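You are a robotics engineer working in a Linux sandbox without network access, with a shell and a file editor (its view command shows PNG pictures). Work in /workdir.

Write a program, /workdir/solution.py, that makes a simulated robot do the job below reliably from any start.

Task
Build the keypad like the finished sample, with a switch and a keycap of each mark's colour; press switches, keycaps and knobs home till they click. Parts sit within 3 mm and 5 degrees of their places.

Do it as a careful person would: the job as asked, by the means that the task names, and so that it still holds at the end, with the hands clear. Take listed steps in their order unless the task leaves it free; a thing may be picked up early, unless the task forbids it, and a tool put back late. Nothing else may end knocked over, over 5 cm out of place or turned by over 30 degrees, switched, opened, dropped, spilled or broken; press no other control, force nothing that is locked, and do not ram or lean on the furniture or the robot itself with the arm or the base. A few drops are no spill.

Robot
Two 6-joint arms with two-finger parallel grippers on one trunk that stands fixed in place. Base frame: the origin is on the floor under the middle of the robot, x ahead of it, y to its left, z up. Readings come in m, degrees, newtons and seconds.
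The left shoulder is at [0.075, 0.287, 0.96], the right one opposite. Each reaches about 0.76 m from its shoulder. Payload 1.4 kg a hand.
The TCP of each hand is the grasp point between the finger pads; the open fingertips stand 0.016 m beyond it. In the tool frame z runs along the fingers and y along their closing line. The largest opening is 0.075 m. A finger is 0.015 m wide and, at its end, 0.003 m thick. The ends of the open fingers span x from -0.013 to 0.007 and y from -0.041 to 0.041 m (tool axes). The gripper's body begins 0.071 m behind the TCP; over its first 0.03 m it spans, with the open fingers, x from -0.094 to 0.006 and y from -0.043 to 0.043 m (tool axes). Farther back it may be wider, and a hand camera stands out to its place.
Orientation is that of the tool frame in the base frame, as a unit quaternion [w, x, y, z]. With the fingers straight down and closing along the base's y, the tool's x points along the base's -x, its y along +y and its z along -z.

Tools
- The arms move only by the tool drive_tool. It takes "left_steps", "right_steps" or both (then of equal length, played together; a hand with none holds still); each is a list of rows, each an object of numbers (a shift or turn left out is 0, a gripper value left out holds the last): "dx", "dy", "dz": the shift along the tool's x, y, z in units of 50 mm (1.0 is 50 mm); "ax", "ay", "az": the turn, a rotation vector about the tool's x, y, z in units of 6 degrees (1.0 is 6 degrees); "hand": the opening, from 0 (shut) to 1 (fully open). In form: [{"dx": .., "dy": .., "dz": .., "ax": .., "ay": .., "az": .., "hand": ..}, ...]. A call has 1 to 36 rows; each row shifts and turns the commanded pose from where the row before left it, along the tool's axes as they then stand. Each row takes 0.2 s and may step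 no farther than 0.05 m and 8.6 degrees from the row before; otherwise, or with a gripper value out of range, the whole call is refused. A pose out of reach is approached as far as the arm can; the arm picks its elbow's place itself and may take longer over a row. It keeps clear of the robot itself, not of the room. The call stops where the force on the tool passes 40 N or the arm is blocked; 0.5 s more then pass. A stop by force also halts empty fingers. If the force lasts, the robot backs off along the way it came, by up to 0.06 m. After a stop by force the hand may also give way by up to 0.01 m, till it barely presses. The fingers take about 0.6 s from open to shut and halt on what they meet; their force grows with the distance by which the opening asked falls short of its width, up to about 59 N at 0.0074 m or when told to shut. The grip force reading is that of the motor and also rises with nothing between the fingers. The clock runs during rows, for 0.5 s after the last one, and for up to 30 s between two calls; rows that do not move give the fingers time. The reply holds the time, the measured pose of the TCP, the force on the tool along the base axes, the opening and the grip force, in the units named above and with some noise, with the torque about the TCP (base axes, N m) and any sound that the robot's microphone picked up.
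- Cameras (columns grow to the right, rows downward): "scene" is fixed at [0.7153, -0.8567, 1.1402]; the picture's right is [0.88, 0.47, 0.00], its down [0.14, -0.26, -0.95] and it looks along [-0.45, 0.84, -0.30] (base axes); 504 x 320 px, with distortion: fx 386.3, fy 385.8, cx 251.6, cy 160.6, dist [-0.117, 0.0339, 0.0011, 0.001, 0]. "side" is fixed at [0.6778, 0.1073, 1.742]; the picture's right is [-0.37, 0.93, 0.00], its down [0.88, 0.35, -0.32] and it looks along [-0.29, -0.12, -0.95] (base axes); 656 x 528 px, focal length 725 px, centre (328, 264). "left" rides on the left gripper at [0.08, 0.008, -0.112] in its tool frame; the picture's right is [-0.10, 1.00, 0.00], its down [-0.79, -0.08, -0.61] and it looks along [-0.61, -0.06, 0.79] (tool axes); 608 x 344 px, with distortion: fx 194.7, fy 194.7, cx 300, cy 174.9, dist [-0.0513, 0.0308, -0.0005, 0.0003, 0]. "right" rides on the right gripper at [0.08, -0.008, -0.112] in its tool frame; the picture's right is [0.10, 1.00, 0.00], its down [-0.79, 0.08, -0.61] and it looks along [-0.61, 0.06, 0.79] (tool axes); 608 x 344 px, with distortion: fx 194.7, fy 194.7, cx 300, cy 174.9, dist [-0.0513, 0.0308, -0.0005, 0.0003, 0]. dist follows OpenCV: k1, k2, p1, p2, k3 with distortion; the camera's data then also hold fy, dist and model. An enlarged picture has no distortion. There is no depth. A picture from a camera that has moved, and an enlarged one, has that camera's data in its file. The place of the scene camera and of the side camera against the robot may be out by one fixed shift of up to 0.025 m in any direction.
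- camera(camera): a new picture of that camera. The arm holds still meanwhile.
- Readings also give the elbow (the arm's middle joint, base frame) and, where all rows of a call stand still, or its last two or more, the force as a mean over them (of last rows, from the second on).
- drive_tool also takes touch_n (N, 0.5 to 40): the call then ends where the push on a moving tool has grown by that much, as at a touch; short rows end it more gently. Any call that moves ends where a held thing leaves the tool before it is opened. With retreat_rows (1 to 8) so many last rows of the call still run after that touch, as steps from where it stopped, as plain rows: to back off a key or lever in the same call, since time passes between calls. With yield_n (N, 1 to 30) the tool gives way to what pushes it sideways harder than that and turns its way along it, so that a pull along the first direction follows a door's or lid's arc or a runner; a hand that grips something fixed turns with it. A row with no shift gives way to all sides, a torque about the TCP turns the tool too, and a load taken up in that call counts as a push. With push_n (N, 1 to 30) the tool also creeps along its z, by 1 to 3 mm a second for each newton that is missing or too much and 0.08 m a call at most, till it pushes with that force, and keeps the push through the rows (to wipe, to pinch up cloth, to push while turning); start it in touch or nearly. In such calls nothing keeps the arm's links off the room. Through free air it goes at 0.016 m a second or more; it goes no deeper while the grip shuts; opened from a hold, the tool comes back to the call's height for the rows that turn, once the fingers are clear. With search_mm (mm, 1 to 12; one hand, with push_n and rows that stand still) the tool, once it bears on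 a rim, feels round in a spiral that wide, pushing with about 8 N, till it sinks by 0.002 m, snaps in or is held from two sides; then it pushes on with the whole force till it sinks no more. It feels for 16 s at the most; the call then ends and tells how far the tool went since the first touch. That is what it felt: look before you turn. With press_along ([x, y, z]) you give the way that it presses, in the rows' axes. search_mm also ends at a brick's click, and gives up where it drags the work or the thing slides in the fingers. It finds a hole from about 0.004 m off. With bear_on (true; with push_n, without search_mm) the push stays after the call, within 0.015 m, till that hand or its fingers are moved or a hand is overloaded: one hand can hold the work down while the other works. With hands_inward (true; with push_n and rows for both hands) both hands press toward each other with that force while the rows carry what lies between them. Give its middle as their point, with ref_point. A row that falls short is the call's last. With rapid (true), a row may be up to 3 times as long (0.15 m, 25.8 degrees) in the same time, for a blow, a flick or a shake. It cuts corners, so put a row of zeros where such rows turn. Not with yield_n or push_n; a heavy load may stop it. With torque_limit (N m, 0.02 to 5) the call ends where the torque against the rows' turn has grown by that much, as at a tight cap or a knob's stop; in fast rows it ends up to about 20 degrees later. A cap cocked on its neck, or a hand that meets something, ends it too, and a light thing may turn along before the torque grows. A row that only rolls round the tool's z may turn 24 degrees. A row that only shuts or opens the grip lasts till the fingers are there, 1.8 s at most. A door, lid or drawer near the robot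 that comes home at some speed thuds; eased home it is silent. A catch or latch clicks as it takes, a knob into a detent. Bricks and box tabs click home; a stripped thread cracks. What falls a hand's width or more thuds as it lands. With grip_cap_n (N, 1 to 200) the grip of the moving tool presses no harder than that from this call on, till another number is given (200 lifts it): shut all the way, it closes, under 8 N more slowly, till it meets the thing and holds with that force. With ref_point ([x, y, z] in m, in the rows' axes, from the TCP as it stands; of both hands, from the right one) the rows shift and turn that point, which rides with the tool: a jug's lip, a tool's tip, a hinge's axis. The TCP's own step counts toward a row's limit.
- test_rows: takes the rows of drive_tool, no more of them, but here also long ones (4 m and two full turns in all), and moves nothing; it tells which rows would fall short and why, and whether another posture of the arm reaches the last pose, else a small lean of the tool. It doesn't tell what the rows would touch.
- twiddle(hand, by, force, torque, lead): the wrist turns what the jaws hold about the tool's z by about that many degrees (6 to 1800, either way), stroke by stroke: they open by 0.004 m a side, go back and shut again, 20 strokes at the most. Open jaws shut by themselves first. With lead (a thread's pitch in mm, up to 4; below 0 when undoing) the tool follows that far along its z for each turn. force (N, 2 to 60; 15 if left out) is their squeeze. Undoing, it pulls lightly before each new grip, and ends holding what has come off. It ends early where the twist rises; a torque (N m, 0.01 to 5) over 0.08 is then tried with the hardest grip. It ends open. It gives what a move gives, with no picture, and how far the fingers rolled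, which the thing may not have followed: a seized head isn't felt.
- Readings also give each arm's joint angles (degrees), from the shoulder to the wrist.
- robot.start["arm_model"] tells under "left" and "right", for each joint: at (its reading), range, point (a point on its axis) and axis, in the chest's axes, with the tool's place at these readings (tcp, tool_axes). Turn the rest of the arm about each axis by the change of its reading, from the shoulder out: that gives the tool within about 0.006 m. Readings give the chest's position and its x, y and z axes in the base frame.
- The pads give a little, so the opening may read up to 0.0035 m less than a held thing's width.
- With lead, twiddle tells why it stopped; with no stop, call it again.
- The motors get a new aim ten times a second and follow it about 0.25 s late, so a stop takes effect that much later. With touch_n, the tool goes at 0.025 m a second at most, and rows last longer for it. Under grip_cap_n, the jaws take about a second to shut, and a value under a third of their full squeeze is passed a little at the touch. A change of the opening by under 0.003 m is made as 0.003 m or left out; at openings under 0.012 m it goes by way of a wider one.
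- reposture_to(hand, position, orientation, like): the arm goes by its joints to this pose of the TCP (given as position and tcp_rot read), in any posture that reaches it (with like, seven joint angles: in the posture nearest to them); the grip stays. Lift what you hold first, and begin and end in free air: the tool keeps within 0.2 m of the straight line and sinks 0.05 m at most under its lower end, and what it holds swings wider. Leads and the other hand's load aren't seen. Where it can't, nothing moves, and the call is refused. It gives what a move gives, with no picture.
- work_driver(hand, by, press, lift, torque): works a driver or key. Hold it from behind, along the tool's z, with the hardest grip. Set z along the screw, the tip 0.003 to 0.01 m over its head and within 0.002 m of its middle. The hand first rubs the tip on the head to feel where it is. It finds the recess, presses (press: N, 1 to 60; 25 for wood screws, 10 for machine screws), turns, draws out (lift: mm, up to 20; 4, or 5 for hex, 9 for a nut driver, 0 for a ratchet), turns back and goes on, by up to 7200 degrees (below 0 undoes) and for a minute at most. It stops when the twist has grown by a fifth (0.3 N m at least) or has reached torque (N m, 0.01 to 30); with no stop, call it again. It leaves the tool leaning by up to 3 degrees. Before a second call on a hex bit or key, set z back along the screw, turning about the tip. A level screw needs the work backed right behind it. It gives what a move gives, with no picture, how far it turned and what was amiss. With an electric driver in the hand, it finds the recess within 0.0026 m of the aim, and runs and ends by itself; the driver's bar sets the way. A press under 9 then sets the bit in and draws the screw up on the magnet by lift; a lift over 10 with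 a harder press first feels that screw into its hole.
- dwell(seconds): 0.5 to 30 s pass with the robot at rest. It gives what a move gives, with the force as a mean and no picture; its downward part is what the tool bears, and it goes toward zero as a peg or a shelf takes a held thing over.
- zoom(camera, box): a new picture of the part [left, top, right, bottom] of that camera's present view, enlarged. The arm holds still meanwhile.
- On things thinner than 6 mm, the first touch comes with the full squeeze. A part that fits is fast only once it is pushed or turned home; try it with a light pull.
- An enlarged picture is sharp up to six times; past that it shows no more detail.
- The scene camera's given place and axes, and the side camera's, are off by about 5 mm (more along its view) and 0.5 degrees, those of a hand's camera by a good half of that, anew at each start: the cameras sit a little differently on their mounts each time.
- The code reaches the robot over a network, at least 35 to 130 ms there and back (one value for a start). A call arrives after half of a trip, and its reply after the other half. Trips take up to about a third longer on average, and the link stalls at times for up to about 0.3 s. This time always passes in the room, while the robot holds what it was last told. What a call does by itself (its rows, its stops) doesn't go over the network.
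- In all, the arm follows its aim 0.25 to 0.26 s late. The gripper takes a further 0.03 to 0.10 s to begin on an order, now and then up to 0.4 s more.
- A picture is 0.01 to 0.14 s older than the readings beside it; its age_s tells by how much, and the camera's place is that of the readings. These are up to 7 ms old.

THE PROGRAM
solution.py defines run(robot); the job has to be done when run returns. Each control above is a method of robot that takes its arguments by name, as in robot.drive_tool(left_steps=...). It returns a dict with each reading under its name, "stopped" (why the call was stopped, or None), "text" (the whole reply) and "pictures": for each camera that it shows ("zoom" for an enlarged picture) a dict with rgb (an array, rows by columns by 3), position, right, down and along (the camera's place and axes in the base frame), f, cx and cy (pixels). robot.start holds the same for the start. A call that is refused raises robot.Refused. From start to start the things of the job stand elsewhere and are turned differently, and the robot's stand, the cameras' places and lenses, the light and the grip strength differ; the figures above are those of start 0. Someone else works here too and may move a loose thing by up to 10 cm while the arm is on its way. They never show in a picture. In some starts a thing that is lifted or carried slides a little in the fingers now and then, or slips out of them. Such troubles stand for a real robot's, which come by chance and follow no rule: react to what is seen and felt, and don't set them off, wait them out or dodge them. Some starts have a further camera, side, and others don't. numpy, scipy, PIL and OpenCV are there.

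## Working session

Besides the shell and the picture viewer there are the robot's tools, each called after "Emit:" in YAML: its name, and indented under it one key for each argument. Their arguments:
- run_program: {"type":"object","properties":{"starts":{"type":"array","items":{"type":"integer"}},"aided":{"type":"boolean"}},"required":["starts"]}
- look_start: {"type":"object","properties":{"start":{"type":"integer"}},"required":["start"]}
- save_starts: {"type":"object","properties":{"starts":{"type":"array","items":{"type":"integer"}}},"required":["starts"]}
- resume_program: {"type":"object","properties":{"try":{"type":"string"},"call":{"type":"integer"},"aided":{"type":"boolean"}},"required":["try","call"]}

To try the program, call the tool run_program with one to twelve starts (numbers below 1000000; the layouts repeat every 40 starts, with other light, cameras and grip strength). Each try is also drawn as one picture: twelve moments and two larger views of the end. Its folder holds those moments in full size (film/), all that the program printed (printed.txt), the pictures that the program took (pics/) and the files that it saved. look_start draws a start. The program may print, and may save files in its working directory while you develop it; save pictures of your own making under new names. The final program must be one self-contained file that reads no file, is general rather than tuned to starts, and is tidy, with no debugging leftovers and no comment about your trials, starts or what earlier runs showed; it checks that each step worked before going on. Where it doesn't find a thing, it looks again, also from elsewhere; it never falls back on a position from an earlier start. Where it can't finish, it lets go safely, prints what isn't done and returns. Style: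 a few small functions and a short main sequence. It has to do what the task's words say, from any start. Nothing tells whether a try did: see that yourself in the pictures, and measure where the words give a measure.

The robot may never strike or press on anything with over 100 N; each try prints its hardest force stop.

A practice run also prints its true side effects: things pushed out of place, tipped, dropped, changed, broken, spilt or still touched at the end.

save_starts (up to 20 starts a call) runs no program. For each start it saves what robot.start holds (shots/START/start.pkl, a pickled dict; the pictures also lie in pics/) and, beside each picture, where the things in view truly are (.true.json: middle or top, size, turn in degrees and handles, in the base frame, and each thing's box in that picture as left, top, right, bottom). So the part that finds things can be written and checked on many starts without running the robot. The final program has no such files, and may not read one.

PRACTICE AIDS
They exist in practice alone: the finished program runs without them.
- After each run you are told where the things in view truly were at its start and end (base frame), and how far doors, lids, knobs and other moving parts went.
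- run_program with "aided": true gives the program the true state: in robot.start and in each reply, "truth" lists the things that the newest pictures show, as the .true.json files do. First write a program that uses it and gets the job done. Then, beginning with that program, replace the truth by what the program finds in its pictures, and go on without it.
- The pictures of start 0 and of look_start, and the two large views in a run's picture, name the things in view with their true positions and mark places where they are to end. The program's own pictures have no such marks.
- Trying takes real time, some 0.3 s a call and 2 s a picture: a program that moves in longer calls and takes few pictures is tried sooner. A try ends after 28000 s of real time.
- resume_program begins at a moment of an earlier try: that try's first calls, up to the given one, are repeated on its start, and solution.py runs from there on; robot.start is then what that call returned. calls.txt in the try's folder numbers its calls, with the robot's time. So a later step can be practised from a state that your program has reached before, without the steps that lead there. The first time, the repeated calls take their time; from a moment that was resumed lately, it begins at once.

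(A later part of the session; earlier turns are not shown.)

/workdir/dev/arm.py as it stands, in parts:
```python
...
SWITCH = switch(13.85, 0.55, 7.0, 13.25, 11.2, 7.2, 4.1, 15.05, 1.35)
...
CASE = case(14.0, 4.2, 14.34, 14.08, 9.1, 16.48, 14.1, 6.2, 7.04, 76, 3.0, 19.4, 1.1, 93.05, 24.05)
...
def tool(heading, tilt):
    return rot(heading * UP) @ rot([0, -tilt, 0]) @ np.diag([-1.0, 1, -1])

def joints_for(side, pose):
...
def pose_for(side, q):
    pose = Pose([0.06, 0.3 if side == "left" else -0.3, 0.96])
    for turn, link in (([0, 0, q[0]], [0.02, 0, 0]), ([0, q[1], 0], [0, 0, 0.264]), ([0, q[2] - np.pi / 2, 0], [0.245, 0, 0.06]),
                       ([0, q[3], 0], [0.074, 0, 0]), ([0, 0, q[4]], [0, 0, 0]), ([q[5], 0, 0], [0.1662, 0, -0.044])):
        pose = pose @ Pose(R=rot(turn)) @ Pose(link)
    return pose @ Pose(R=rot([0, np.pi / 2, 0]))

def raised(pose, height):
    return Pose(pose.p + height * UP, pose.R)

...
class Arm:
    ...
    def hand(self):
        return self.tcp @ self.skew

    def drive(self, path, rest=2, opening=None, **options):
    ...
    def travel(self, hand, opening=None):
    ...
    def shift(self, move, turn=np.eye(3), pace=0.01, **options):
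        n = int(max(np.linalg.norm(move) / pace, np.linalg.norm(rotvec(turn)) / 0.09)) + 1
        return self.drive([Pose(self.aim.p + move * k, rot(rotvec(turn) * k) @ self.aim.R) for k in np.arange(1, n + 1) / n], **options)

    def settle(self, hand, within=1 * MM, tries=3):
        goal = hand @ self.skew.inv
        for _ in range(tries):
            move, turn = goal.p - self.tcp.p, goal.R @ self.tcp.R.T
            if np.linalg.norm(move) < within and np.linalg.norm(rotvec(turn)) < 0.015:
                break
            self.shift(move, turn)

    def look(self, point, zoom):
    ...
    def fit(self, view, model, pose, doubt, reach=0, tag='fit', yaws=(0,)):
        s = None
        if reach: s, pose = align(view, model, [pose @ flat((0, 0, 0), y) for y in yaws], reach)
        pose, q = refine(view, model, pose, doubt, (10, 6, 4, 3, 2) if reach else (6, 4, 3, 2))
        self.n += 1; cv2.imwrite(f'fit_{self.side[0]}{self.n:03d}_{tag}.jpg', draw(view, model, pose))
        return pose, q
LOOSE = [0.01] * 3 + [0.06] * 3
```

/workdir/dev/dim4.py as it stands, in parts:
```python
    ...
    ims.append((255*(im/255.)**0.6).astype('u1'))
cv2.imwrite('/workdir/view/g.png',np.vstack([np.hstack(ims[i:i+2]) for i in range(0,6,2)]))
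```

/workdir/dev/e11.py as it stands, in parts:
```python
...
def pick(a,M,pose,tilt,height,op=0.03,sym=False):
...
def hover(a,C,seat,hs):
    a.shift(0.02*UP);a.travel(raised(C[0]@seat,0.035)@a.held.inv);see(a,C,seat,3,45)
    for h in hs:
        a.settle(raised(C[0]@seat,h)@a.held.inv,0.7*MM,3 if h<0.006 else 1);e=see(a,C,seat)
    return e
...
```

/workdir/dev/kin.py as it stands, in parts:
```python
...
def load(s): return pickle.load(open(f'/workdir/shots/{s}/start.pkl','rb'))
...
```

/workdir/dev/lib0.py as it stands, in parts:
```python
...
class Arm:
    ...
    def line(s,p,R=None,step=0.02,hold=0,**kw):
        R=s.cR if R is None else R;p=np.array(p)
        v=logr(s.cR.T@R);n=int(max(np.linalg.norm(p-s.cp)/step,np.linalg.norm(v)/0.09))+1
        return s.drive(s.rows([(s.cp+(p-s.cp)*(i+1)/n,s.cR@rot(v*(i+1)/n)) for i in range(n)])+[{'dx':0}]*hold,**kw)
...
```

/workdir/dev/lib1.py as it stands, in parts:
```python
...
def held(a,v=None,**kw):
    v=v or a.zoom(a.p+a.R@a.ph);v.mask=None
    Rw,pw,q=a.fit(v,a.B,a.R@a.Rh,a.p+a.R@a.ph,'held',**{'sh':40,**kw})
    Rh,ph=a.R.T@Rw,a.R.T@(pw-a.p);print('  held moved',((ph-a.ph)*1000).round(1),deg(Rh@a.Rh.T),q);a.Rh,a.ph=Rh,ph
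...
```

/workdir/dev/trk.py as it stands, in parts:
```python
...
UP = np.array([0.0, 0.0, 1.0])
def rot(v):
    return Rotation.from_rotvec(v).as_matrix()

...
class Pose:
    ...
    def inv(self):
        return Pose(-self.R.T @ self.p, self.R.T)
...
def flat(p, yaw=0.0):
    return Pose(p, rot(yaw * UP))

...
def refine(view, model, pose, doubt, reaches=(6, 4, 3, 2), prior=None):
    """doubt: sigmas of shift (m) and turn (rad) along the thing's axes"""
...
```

Emit:
run_program:
  starts: [12]

```text
start 12: the program ran to its end; ended at 214 s after 171 calls; force stops 0; side effects: none; picture: runs/016_start12/film.png
truly, at the start (base frame, m): keypad case middle [0.52, 0.07, 0.768], turned -90.0 degrees; keypad bezel middle [0.405, 0.07, 0.754], turned -90.0 degrees; green key switch middle [0.455, 0.076, 0.758], turned -64.0 degrees; green keycap middle [0.594, -0.094, 0.755], turned -81.0 degrees; red key switch middle [0.42, 0.402, 0.758], turned -45.0 degrees; red keycap middle [0.569, -0.165, 0.755], turned -166.0 degrees; blue key switch middle [0.458, 0.026, 0.758], turned 21.0 degrees; blue keycap middle [0.499, -0.077, 0.755], turned 17.0 degrees; yellow key switch middle [0.394, 0.266, 0.758], turned -176.0 degrees; yellow keycap middle [0.417, -0.079, 0.755], turned 64.0 degrees; purple key switch middle [0.45, 0.273, 0.758], turned -144.0 degrees; purple keycap middle [0.573, -0.024, 0.755], turned -126.0 degrees; orange key switch middle [0.397, 0.204, 0.758], turned -49.0 degrees; orange keycap middle [0.453, -0.027, 0.755], turned -1.0 degrees; brass knob middle [0.545, -0.075, 0.758], turned -105.0 degrees; brass knob middle [0.413, -0.211, 0.758], turned -152.0 degrees
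truly, at the end (base frame, m): keypad case middle [0.525, 0.07, 0.768], turned -94.0 degrees; keypad bezel middle [0.405, 0.07, 0.754], turned -90.0 degrees; green key switch middle [0.46, 0.071, 0.758], turned -66.0 degrees; green keycap middle [0.594, -0.094, 0.755], turned -81.0 degrees; red key switch middle [0.42, 0.402, 0.758], turned -45.0 degrees; red keycap middle [0.569, -0.165, 0.755], turned -166.0 degrees; blue key switch middle [0.458, 0.026, 0.758], turned 21.0 degrees; blue keycap middle [0.499, -0.077, 0.755], turned 17.0 degrees; yellow key switch middle [0.394, 0.266, 0.758], turned -176.0 degrees; yellow keycap middle [0.417, -0.079, 0.755], turned 64.0 degrees; purple key switch middle [0.45, 0.273, 0.758], turned -144.0 degrees; purple keycap middle [0.573, -0.024, 0.755], turned -126.0 degrees; orange key switch middle [0.397, 0.204, 0.758], turned -49.0 degrees; orange keycap middle [0.531, 0.119, 0.771], turned -5.0 degrees; brass knob middle [0.639, 0.151, 0.76], turned -117.0 degrees; brass knob middle [0.413, -0.211, 0.758], turned -152.0 degrees
  0.05 -0.2 ]> held 0.84 [ 0.1 -0.2  0.3] case 0.91 [-0.61, -0.09, 1.45]
  rel <[ 0.83 -0.6   2.62] [-0.23  0.01  0.03]> held 0.85 [-0.3  0.1 -0. ] case 0.9 [2.43, -1.54, -0.41]
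  rel <[-0.3   0.21  0.06] [-0.26  0.02  0.04]> held 0.84 [-0.1 -0.1 -0. ] case 0.9 [2.82, -1.47, 0.43]
  rel <[ 0.66 -0.24  0.23] [-0.3  -0.15  0.12]> held 0.84 [0.1 0.  0.2] case 0.9 [-1.0, -0.16, 1.43]
  rel <[ 0.75 -0.15 -2.58] [-0.3  -0.25  0.05]> held 0.82 [-0.1 -0.  -0.3] case 0.89 [2.12, -1.5, 0.79]
lies <[ 1.59  0.97 -5.9 ] [ 0.41  0.27 -0.03]> 0.89
  tip [0.7 1.1 6.1] [0.04, 0.31, 1.27]
  tip [0.5 0.  1.4] [0.43, 0.1, 1.18]
  tip [ 0.5 -0.8 -4.1] [-1.6, 0.5, 2.13]
  tip [ 0.6 -0.6 -4.3] [0.27, -0.31, 1.89]
4 0.025 
6 0.035 
8 0.045 
11 0.059 
14 0.074 
17 0.089 
20 0.103 
24 0.122 
  tip [ 2.  -3.  -5.7] None
lies <[-2.15  1.11 -1.61] [-1.95  1.48 -1.85]> 0.4
part <[547.65 -79.64 757.84] [ -1.88  -0.93 -38.5 ]> 0.73 <[-23.46   2.19 -34.85] [-1.8   1.27  0.15]>
part <[548.08 -77.97 756.76] [ -2.26  -1.12 -37.93]> 0.64 <[ -9.71  -2.5  -11.83] [0.07 0.63 0.9 ]>
part <[548.36 -76.88 756.83] [ -2.11  -1.42 -37.55]> 0.55 <[ 0.02 -1.45  0.27] [0.5  0.35 0.1 ]>
width 0.0187
tip height [-1.9  0.   5.6]
  rel <[-2.96 -0.84 26.47] [0.41 1.01 0.19]> held 0.62 [-0.3  0.3  0.3] case 0.88 [0.98, -0.43, -1.4]
  rel <[ 3.01 -0.25 23.9 ] [ 0.73 -1.13  0.45]> held 0.94 [-0.1 -0.  -0.3] case 0.85 [0.26, -0.4, 1.85]
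  rel <[-0.96 -0.01  7.42] [-0.14  0.28 -0.11]> held 0.73 [-0.5  0.1  0.3] case 0.83 [-2.3, 0.73, 1.13]
  rel <[0.32 2.12 2.05] [0.3  0.08 0.53]> held 0.81 [-0.4 -0.2  0.2] case 0.83 [1.77, 0.0, -0.81]
  rel <[-0.56  1.28  1.11] [0.28 0.04 0.46]> held 0.83 [-0.4  0.3  0.2] case 0.81 [0.64, 0.14, 0.92]
  rel <[ 1.58 -0.28  0.98] [ 0.38 -0.45  0.47]> held 0.79 [-0.2 -0.5  0. ] case 0.81 [-1.26, 0.71, 1.5]
  rel <[ 3.91 -0.36  1.07] [ 0.29 -1.03  0.59]> held 0.76 [-0.2  0.   0.1] case 0.82 [1.08, 0.21, 3.19]
  rel <[ 4.47 -0.45  0.9 ] [ 0.28 -0.53  0.55]> held 0.8 [-0.1  0.1  0. ] case 0.81 [1.07, -0.65, 4.41]
  rel <[ 4.85 -0.54  0.85] [ 0.26 -0.22  0.5 ]> held 0.7 [-0.5  0.3 -0.3] case 0.81 [2.03, -0.45, 4.11]
lies <[2.73 4.03 6.34] [-0.08 -0.95  1.35]> 0.2
  tip [1.1 0.1 0.9] [-3.46, 1.32, 0.78]
  tip [ 0.9 -0.3 -3.3] [-0.01, -0.33, 0.43]
  tip [ 1.6  2.2 -4.9] [-0.35, -0.64, 1.95]
  tip [ 1.5  2.5 -6.6] [0.07, -0.41, 1.82]
4 0.032 
6 0.033 
8 0.049 
11 0.07 
14 0.091 
17 0.114 
20 0.136 
24 0.162 
  tip [ -1.1 -12.4 -16.7] None
lies <[ 2.08 -3.17  0.34] [-0.96  1.14 -0.94]> 0.12
```

```bash
cd /workdir; cut -c1-200 runs/016_start12/printed.txt | head -70
```

```text
part <[458.89  70.3  753.5 ] [ -1.32  -1.36 -63.37]> 0.82 <[ -5.76  -1.32 -49.57] [-0.54  2.03  0.22]>
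part <[458.77  71.07 752.72] [ -1.43  -1.32 -63.27]> 0.81 <[ -7.26   1.49 -12.48] [-0.5  -0.46  0.58]>
part <[459.34  73.2  752.61] [ -1.22  -1.2  -63.13]> 0.74 <[-1.12 -1.54  1.65] [ 0.36 -0.21  0.01]>
part <[459.4   72.88 753.13] [ -1.09  -1.23 -63.14]> 0.69 <[1.77 0.32 1.42] [ 0.03  0.15 -0.13]>
part <[459.03  72.03 752.94] [ -1.18  -1.33 -63.2 ]> 0.69 <[-0.32  1.47 -1.42] [-0.01  0.18  0.23]>
width 0.0
tip height [-1.9 -0.  13.8]
  rel <[-3.08 -2.51 35.84] [ 0.82  1.14 -1.46]> held 0.13 [ 0.7 -0.   0.6] case 0.93 [-4.73, 1.76, -0.29]
  rel <[ 0.83  0.91 15.34] [ 0.14 -0.22  0.1 ]> held 0.13 [-0.6  0.2 -0.6] case 0.91 [0.38, -0.51, 0.32]
  rel <[ 0.79  0.9  10.13] [ 0.15 -0.12  0.18]> held 0.1 [0.1 0.1 0.1] case 0.9 [-2.83, 0.94, 1.39]
  rel <[1.71 0.17 6.08] [ 0.3  -0.25  0.19]> held 0.15 [ 0.3 -0.1  0.1] case 0.9 [-2.18, 1.1, 1.01]
  rel <[0.35 1.22 1.9 ] [0.31 0.15 0.04]> held 0.17 [0.3 0.2 0.4] case 0.9 [2.86, -0.67, 0.59]
lies <[-0.63  0.5  -0.35] [ 0.5  -0.48  0.05]> 0.22
  tip [ 0.7 -0.3  2. ] [2.5, -0.8, 1.04]
  tip [ 0.6 -0.1 -1.5] [-0.14, 0.39, 1.23]
  tip [ 0.7  0.4 -5.1] [0.63, -0.01, 1.77]
  tip [ 0.5  0.4 -6.9] [0.15, -0.03, 1.35]
8 0.041 
11 0.054 
14 0.067 
17 0.08 
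20 0.092 
24 0.108 
  tip [ 0.4 -1.5 -8.9] None
lies <[-1.52  0.35  0.94] [ 0.47 -0.23  0.05]> 0.23
part <[455.73 -30.48 754.48] [-0.98 -1.79  0.28]> 0.85 <[-16.45   2.15 -45.36] [-0.18  1.76  1.52]>
part <[454.81 -30.69 753.5 ] [-1.31 -2.69  0.34]> 0.91 <[ -6.98   0.43 -10.83] [-0.31  0.78  0.04]>
part <[453.96 -29.68 754.78] [-1.88 -0.3   0.14]> 0.77 <[ 2.37 -0.27  3.66] [-0.83 -2.19 -0.16]>
part <[454.4  -29.15 754.29] [-2.11 -0.05 -0.16]> 0.8 <[-0.67 -0.21 -1.34] [-0.2  -0.35 -0.21]>
part <[454.58 -28.83 754.38] [-1.98 -0.   -0.06]> 0.81 <[-0.17 -0.22  0.42] [ 0.11 -0.03  0.04]>
width 0.0151
tip height [-4.   0.   6.1]
  rel <[ 0.14  0.62 31.03] [ 0.83 -0.07 -0.07]> held 0.87 [ 0.  -0.5  0.5] case 0.92 [3.09, -1.14, -0.58]
  rel <[ 2.69 -2.78 24.51] [ 0.05 -1.04 -0.65]> held 0.93 [-0.1  0.5  0.1] case 0.9 [1.08, -0.67, 1.78]
  rel <[-0.6  -1.81  8.21] [-0.2   0.05 -0.2 ]> held 0.84 [ 0.1 -0.2  0.3] case 0.91 [-0.61, -0.09, 1.45]
  rel <[ 0.83 -0.6   2.62] [-0.23  0.01  0.03]> held 0.85 [-0.3  0.1 -0. ] case 0.9 [2.43, -1.54, -0.41]
  rel <[-0.3   0.21  0.06] [-0.26  0.02  0.04]> held 0.84 [-0.1 -0.1 -0. ] case 0.9 [2.82, -1.47, 0.43]
  rel <[ 0.66 -0.24  0.23] [-0.3  -0.15  0.12]> held 0.84 [0.1 0.  0.2] case 0.9 [-1.0, -0.16, 1.43]
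  rel <[ 0.75 -0.15 -2.58] [-0.3  -0.25  0.05]> held 0.82 [-0.1 -0.  -0.3] case 0.89 [2.12, -1.5, 0.79]
lies <[ 1.59  0.97 -5.9 ] [ 0.41  0.27 -0.03]> 0.89
  tip [0.7 1.1 6.1] [0.04, 0.31, 1.27]
  tip [0.5 0.  1.4] [0.43, 0.1, 1.18]
  tip [ 0.5 -0.8 -4.1] [-1.6, 0.5, 2.13]
  tip [ 0.6 -0.6 -4.3] [0.27, -0.31, 1.89]
4 0.025 
6 0.035 
8 0.045 
11 0.059 
14 0.074 
17 0.089 
20 0.103 
24 0.122 
  tip [ 2.  -3.  -5.7] None
lies <[-2.15  1.11 -1.61] [-1.95  1.48 -1.85]> 0.4
part <[547.65 -79.64 757.84] [ -1.88  -0.93 -38.5 ]> 0.73 <[-23.46   2.19 -34.85] [-1.8   1.27  0.15]>
part <[548.08 -77.97 756.76] [ -2.26  -1.12 -37.93]> 0.64 <[ -9.71  -2.5  -11.83] [0.07 0.63 0.9 ]>
part <[548.36 -76.88 756.83] [ -2.11  -1.42 -37.55]> 0.55 <[ 0.02 -1.45  0.27] [0.5  0.35 0.1 ]>
width 0.0187
tip height [-1.9  0.   5.6]
  rel <[-2.96 -0.84 26.47] [0.41 1.01 0.19]> held 0.62 [-0.3  0.3  0.3] case 0.88 [0.98, -0.43, -1.4]
  rel <[ 3.01 -0.25 23.9 ] [ 0.73 -1.13  0.45]> held 0.94 [-0.1 -0.  -0.3] case 0.85 [0.26, -0.4, 1.85]
  rel <[-0.96 -0.01  7.42] [-0.14  0.28 -0.11]> held 0.73 [-0.5  0.1  0.3] case 0.83 [-2.3, 0.73, 1.13]
  rel <[0.32 2.12 2.05] [0.3  0.08 0.53]> held 0.81 [-0.4 -0.2  0.2] case 0.83 [1.77, 0.0, -0.81]
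  rel <[-0.56  1.28  1.11] [0.28 0.04 0.46]> held 0.83 [-0.4  0.3  0.2] case 0.81 [0.64, 0.14, 0.92]
  rel <[ 1.58 -0.28  0.98] [ 0.38 -0.45  0.47]> held 0.79 [-0.2 -0.5  0. ] case 0.81 [-1.26, 0.71, 1.5]
  rel <[ 3.91 -0.36  1.07] [ 0.29 -1.03  0.59]> held 0.76 [-0.2  0.   0.1] case 0.82 [1.08, 0.21, 3.19]
  rel <[ 4.47 -0.45  0.9 ] [ 0.28 -0.53  0.55]> held 0.8 [-0.1  0.1  0. ] case 0.81 [1.07, -0.65, 4.41]
  rel <[ 4.85 -0.54  0.85] [ 0.26 -0.22  0.5 ]> held 0.7 [-0.5  0.3 -0.3] case 0.81 [2.03, -0.45, 4.11]
lies <[2.73 4.03 6.34] [-0.08 -0.95  1.35]> 0.2
  tip [1.1 0.1 0.9] [-3.46, 1.32, 0.78]
```

```bash
cd /workdir/dev; cat > e12.py <<'E'
import sys,pickle; sys.path.insert(0,'/workdir/dev')
from arm import *
D=np.radians
def run(robot):
    a=Arm(robot,'left');a.skew=Pose([-0.0029,0.0035,-0.0003])
    C=flat([0.52,0.07,0.752],D(-90));H=Pose([0.51,0.07,0.81],tool(0,D(20)))
    a.travel(H,0.03);a.settle(H)
    v=a.look(C.p,3);C,q=a.fit(v,CASE,C,LOOSE,50)
    out=[]
    for j,step in((0,.07),(1,.14),(2,.14),(3,.12),(4,.12)):
        q0=joints_for('left',a.aim)
        for n,k in enumerate(list(range(1,11))+list(range(9,-11,-1))+list(range(-9,1))):
            q=q0.copy();q[j]+=D(step)*k;a.drive([pose_for('left',q)],rest=1);c=None
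            if n%2:
                v=a.look(C.p,4);C,_=refine(v,CASE,C,LOOSE,(10,6,3,2));c=C.inv@a.tcp.p
            out.append((j,step*k,a.tcp.p,c,joints_for('left',a.tcp)))
    pickle.dump(out,open('out.pkl','wb'))
E
cp e12.py ../solution.py
```

```text
(no output)
```

Emit:
run_program:
  starts: [12]

```text
start 12: the program ran to its end; ended at 222 s after 303 calls; force stops 0; side effects: none; picture: runs/017_start12/film.png
truly, at the start (base frame, m): keypad case middle [0.52, 0.07, 0.768], turned -90.0 degrees; keypad bezel middle [0.405, 0.07, 0.754], turned -90.0 degrees; green key switch middle [0.455, 0.076, 0.758], turned -64.0 degrees; green keycap middle [0.594, -0.094, 0.755], turned -81.0 degrees; red key switch middle [0.42, 0.402, 0.758], turned -45.0 degrees; red keycap middle [0.569, -0.165, 0.755], turned -166.0 degrees; blue key switch middle [0.458, 0.026, 0.758], turned 21.0 degrees; blue keycap middle [0.499, -0.077, 0.755], turned 17.0 degrees; yellow key switch middle [0.394, 0.266, 0.758], turned -176.0 degrees; yellow keycap middle [0.417, -0.079, 0.755], turned 64.0 degrees; purple key switch middle [0.45, 0.273, 0.758], turned -144.0 degrees; purple keycap middle [0.573, -0.024, 0.755], turned -126.0 degrees; orange key switch middle [0.397, 0.204, 0.758], turned -49.0 degrees; orange keycap middle [0.453, -0.027, 0.755], turned -1.0 degrees; brass knob middle [0.545, -0.075, 0.758], turned -105.0 degrees; brass knob middle [0.413, -0.211, 0.758], turned -152.0 degrees
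truly, at the end (base frame, m): keypad case middle [0.52, 0.07, 0.768], turned -90.0 degrees; keypad bezel middle [0.405, 0.07, 0.754], turned -90.0 degrees; green key switch middle [0.455, 0.076, 0.758], turned -64.0 degrees; green keycap middle [0.594, -0.094, 0.755], turned -81.0 degrees; red key switch middle [0.42, 0.402, 0.758], turned -45.0 degrees; red keycap middle [0.569, -0.165, 0.755], turned -166.0 degrees; blue key switch middle [0.458, 0.026, 0.758], turned 21.0 degrees; blue keycap middle [0.499, -0.077, 0.755], turned 17.0 degrees; yellow key switch middle [0.394, 0.266, 0.758], turned -176.0 degrees; yellow keycap middle [0.417, -0.079, 0.755], turned 64.0 degrees; purple key switch middle [0.45, 0.273, 0.758], turned -144.0 degrees; purple keycap middle [0.573, -0.024, 0.755], turned -126.0 degrees; orange key switch middle [0.397, 0.204, 0.758], turned -49.0 degrees; orange keycap middle [0.453, -0.027, 0.755], turned -1.0 degrees; brass knob middle [0.545, -0.075, 0.758], turned -105.0 degrees; brass knob middle [0.413, -0.211, 0.758], turned -152.0 degrees
```

```bash
cd /workdir/dev; cat > an3.py <<'E'
from arm import *
import pickle,glob
O=pickle.load(open(sorted(glob.glob('/workdir/runs/*/out.pkl'))[-1],'rb'))
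im=np.full((800,1500,3),255,np.uint8);Rc=rot(-np.pi/2*UP)
for j in range(5):
    o=[x for x in O if x[0]==j];q=o[0][4];d=np.zeros(6);d[j]=np.radians(0.01)
    J=(pose_for('left',q+d).p-pose_for('left',q).p)/0.01
    ox,oy=250+500*(j%3),200+400*(j//3);px=lambda x,y:(int(ox+x*140),int(oy-y*140))
    cv2.line(im,px(-1.3,-1.3),px(1.3,1.3),(200,200,200));cv2.putText(im,f'J{j+1} {np.linalg.norm(J)*1000:.1f}mm/deg',px(-1.5,1.2),0,0.6,(0,0,0))
    cv2.polylines(im,[np.array([px(x[1],(x[2]-o[1][2])@J/(J@J)) for x in o])],False,(255,0,0),1,cv2.LINE_AA)
    cv2.polylines(im,[np.array([px(x[1],Rc@(x[3]-o[1][3])@J/(J@J)) for x in o if x[3] is not None])],False,(0,0,255),1,cv2.LINE_AA)
cv2.imwrite('/workdir/view/g.png',im)
E
python3 an3.py
```

```text
(no output)
```

View /workdir/view/g.png

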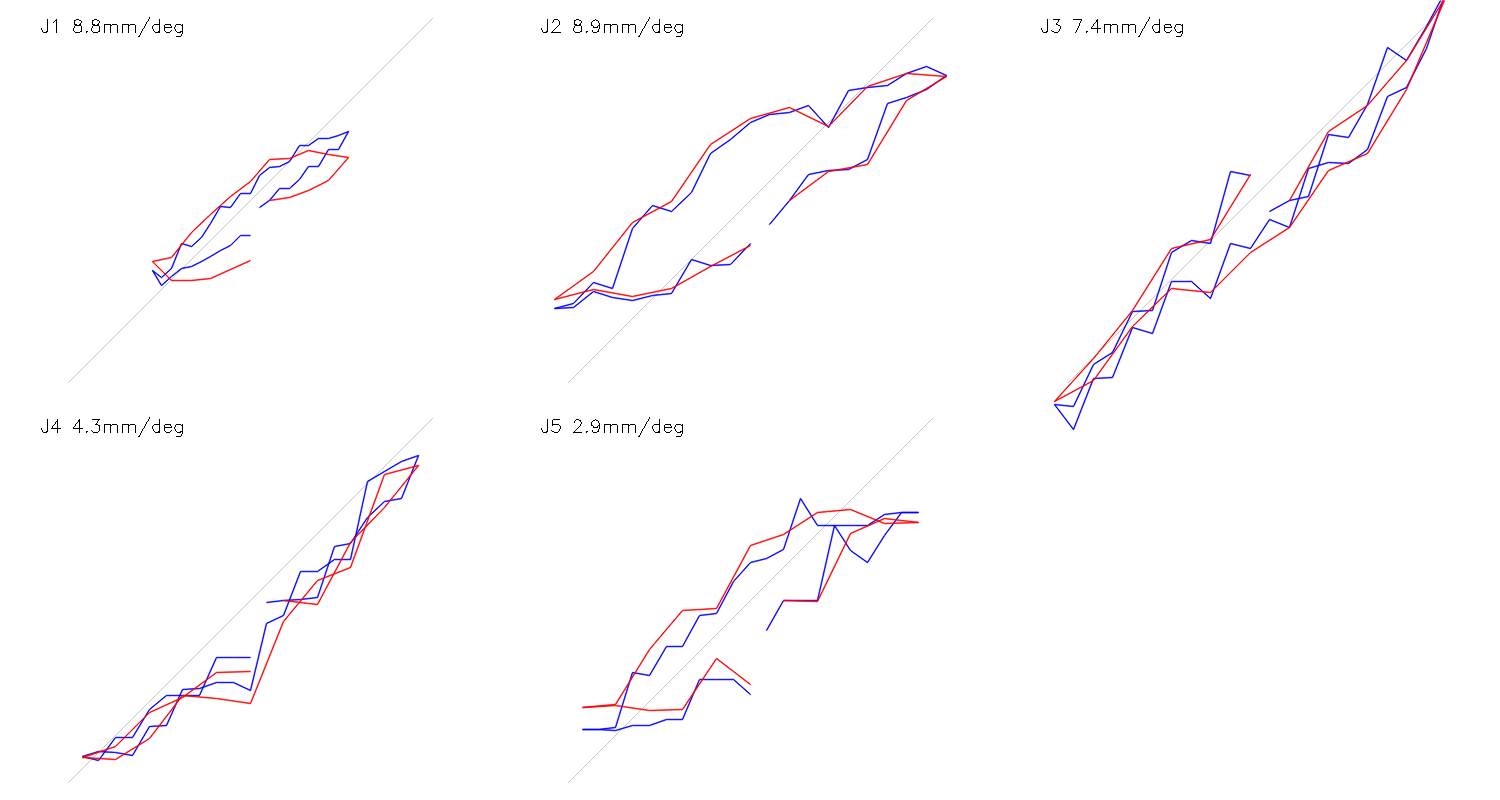

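```bash
cd /workdir/dev; cat > e13.py <<'E'
import sys; sys.path.insert(0,'/workdir/dev')
from e11 import *
import builtins,io,contextlib
def quiet(f,*a,**k):
    with contextlib.redirect_stdout(io.StringIO()): return f(*a,**k)
def spiral(a,r0,r1,turns,per=6):
    c=a.aim;n=turns*per
    a.drive([Pose(c.p+(r0+(r1-r0)*k/n)*np.array([np.cos(k*2*np.pi/per),np.sin(k*2*np.pi/per),0]),c.R) for k in range(n+1)]+[c])
def run(robot):
    a=Arm(robot,'left');a.skew=Pose([-0.0029,0.0035,-0.0003])
    C=[flat([0.52,0.07,0.752],D(-90))]
    pick(a,SWITCH,flat([0.397,0.204,0.75],D(41)),D(22),0.0053,0.028)
    seat=flat([0.5*0.01905,0,0.014],D(90));rng=np.random.default_rng(0)
    e=hover(a,C,seat,(0.012,));f=lambda e:(e.p*1000).round(1)
    for t in range(18):
        mode='ABC'[t%3];ang=rng.uniform(0,7);off=(0 if mode=='A' else 0.002)*np.array([np.cos(ang),np.sin(ang),0])
        a.settle(raised(C[0]@seat,0.011)@a.held.inv,2*MM,2);e=quiet(see,a,C,seat)
        a.settle(raised(C[0]@seat,0.003)@Pose(off)@a.held.inv,0.6*MM,2);e=quiet(see,a,C,seat);o=f'{mode} hover {f(e)}'
        m=(C[0]@seat@off)-(a.hand@a.held).p;m[2]-=0.008;m[:2]*=0.5
        a.shift(m,pace=0.003);e=quiet(see,a,C,seat);o+=f" down {f(e)} {a.reply['left_mean force'][2]}"
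        if e.p[2]>-0.0015:
            if mode=='C':
                a.drive([],rest=2,push_n=6,search_mm=4,press_along=(a.aim.R.T@-UP).tolist());e=quiet(see,a,C,seat);o+=f" search {f(e)} "+str([l for l in a.reply['text'].split('\n') if not l.startswith(('left','right','chest'))])
                a.shift(0.03*UP);a.aim=a.tcp
            else:
                for r0,r1 in((.002,.005),(.005,.008),(.008,.011)):
                    spiral(a,r0,r1,3);e=quiet(see,a,C,seat);o+=f" sp {f(e)}"
                    if e.p[2]<-0.0015: break
        print(o);a.shift(0.016*UP)
E
cp e13.py ../solution.py
```

```text
(no output)
```

Emit:
run_program:
  starts: [12]

```text
start 12: the program ran to its end; ended at 403 s after 232 calls; force stops 0; side effects: kp switch orange is still touched; picture: runs/018_start12/film.png
truly, at the start (base frame, m): keypad case middle [0.52, 0.07, 0.768], turned -90.0 degrees; keypad bezel middle [0.405, 0.07, 0.754], turned -90.0 degrees; green key switch middle [0.455, 0.076, 0.758], turned -64.0 degrees; green keycap middle [0.594, -0.094, 0.755], turned -81.0 degrees; red key switch middle [0.42, 0.402, 0.758], turned -45.0 degrees; red keycap middle [0.569, -0.165, 0.755], turned -166.0 degrees; blue key switch middle [0.458, 0.026, 0.758], turned 21.0 degrees; blue keycap middle [0.499, -0.077, 0.755], turned 17.0 degrees; yellow key switch middle [0.394, 0.266, 0.758], turned -176.0 degrees; yellow keycap middle [0.417, -0.079, 0.755], turned 64.0 degrees; purple key switch middle [0.45, 0.273, 0.758], turned -144.0 degrees; purple keycap middle [0.573, -0.024, 0.755], turned -126.0 degrees; orange key switch middle [0.397, 0.204, 0.758], turned -49.0 degrees; orange keycap middle [0.453, -0.027, 0.755], turned -1.0 degrees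; brass knob middle [0.545, -0.075, 0.758], turned -105.0 degrees; brass knob middle [0.413, -0.211, 0.758], turned -152.0 degrees
truly, at the end (base frame, m): keypad case middle [0.52, 0.07, 0.768], turned -90.0 degrees; keypad bezel middle [0.405, 0.07, 0.754], turned -90.0 degrees; green key switch middle [0.455, 0.076, 0.758], turned -64.0 degrees; green keycap middle [0.594, -0.094, 0.755], turned -81.0 degrees; red key switch middle [0.42, 0.402, 0.758], turned -45.0 degrees; red keycap middle [0.569, -0.165, 0.755], turned -166.0 degrees; blue key switch middle [0.458, 0.026, 0.758], turned 21.0 degrees; blue keycap middle [0.499, -0.077, 0.755], turned 17.0 degrees; yellow key switch middle [0.394, 0.266, 0.758], turned -176.0 degrees; yellow keycap middle [0.417, -0.079, 0.755], turned 64.0 degrees; purple key switch middle [0.45, 0.273, 0.758], turned -144.0 degrees; purple keycap middle [0.573, -0.024, 0.755], turned -126.0 degrees; orange key switch middle [0.502, 0.068, 0.777], turned -91.0 degrees; orange keycap middle [0.453, -0.027, 0.755], turned -1.0 degrees; brass knob middle [0.545, -0.075, 0.758], turned -105.0 degrees; brass knob middle [0.413, -0.211, 0.758], turned -152.0 degrees
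] [-0.46  0.15  2.09]>
part <[397.83 204.91 751.17] [-1.31 -0.78 42.24]> 0.85 <[ -5.74  -1.6  -10.73] [-0.42 -0.09 -0.21]>
part <[397.33 204.53 751.41] [-1.25 -0.91 42.16]> 0.8 <[-0.29  0.56  0.45] [-0.01  0.32 -0.12]>
width 0.0143
tip height [-3.4 -0.   5. ]
  rel <[-1.79  3.1  34.74] [ 1.57  0.87 -0.57]> held 0.83 [-0.2 -0.1  0.4] case 0.93 [-6.8, 4.37, 0.04]
  rel <[ 1.53 -1.65 13.47] [ 0.46 -0.12 -0.64]> held 0.83 [ 0.3  0.2 -0.3] case 0.92 [-3.89, 2.29, 1.21]
A hover [-1.6 -1.5  1.9] down [ 0.6 -1.3  0.5] 2.94 sp [-0.1 -0.3 -3. ]
B hover [0.  1.8 6. ] down [1.7 0.8 1. ] 4.05 sp [ 5.3 -0.5  1.1] sp [ 7.8 -1.2  1.1] sp [ 9.1 -1.3  1.1]
C hover [ 1.9 -1.   3.1] down [ 2.4 -1.3  1.2] 4.93 search [ 4.1 -0.9  0.7] ['time_s: 81.0', 'the left tool went since the first touch: [0.0, 0.0002, -0.0008]']
A hover [-1.3  0.3  1.2] down [-0.4 -0.1 -2.8] 3.0
B hover [ 2.3 -0.3  3.8] down [ 2.9 -0.8  1. ] 4.31 sp [ 5.4 -1.6  1. ] sp [ 7.1 -1.6  1. ] sp [ 8.5 -2.   1.1]
C hover [ 2.2 -1.4  6.5] down [ 3.3 -1.8  1.2] 3.87 search [ 5.8 -2.6  1.1] ['time_s: 140.6', 'the left tool went since the first touch: [0.0006, 0.0001, -0.0003]']
A hover [-1.4  0.4  1.2] down [-0.4 -0.7 -0.7] 3.6 sp [-0.3 -1.1 -2.9]
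B hover [ 1.  -1.3  3.1] down [ 1.5 -1.7  1.4] 4.88 sp [ 4.7 -3.   1.4] sp [ 7.6 -4.2  1.4] sp [ 9.3 -5.3  1.3]
C hover [-1.7  0.1  5. ] down [ 1.8 -1.8  1.5] 4.02 search [ 3.1 -2.3  1.5] ['time_s: 206.4', 'the left tool went since the first touch: [0.0002, 0.0003, -0.0004]']
A hover [0.5 1.8 1.2] down [0.3 1.2 0.3] 3.8 sp [-0.3 -0.2 -2.8]
B hover [ 1.7 -0.4  2.2] down [ 3.4 -1.2  1.2] 3.68 sp [ 5.4 -1.7  1.1] sp [ 9.6 -3.1  1.1] sp [11.5 -5.1  1.1]
C hover [ 3.3 -0.6  7.3] down [ 3.7 -0.9  1.1] 3.54 search [ 5.2 -1.2  1.1] ['time_s: 272.5', 'the left tool went since the first touch: [0.0003, 0.0003, -0.0003]']
A hover [-0.2 -0.4  2.6] down [-0.5 -0.2 -2.6] 3.01
B hover [ 1.5 -0.2  2.5] down [ 2.5 -0.7  1.2] 4.24 sp [ 5.9 -1.6  1.1] sp [ 8.2 -1.6  1.1] sp [10.9 -2.   1.1]
C hover [ 0.  -2.7  2.3] down [-0.2 -2.6  1.1] 5.62 search [ 1.8 -3.5  1.1] ['time_s: 332.8', 'the left tool went since the first touch: [0.0003, 0.0002, -0.0002]']
A hover [0.3 1.  2.3] down [-0.2  0.4 -1.1] 3.0 sp [-0.3  0.1 -2.8]
B hover [ 1.1 -1.   3.3] down [ 2.6 -1.3  1.2] 3.71 sp [ 6.9 -2.6  1.1] sp [ 9.5 -2.2  1. ] sp [10.8 -2.2  1.1]
C hover [-2.3 -1.4  4.5] down [ 0.3 -3.8  1.1] 2.94 search [ 1.8 -4.5  1.3] ['time_s: 399.2', 'the left tool went since the first touch: [0.0005, 0.0002, -0.0002]']
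```

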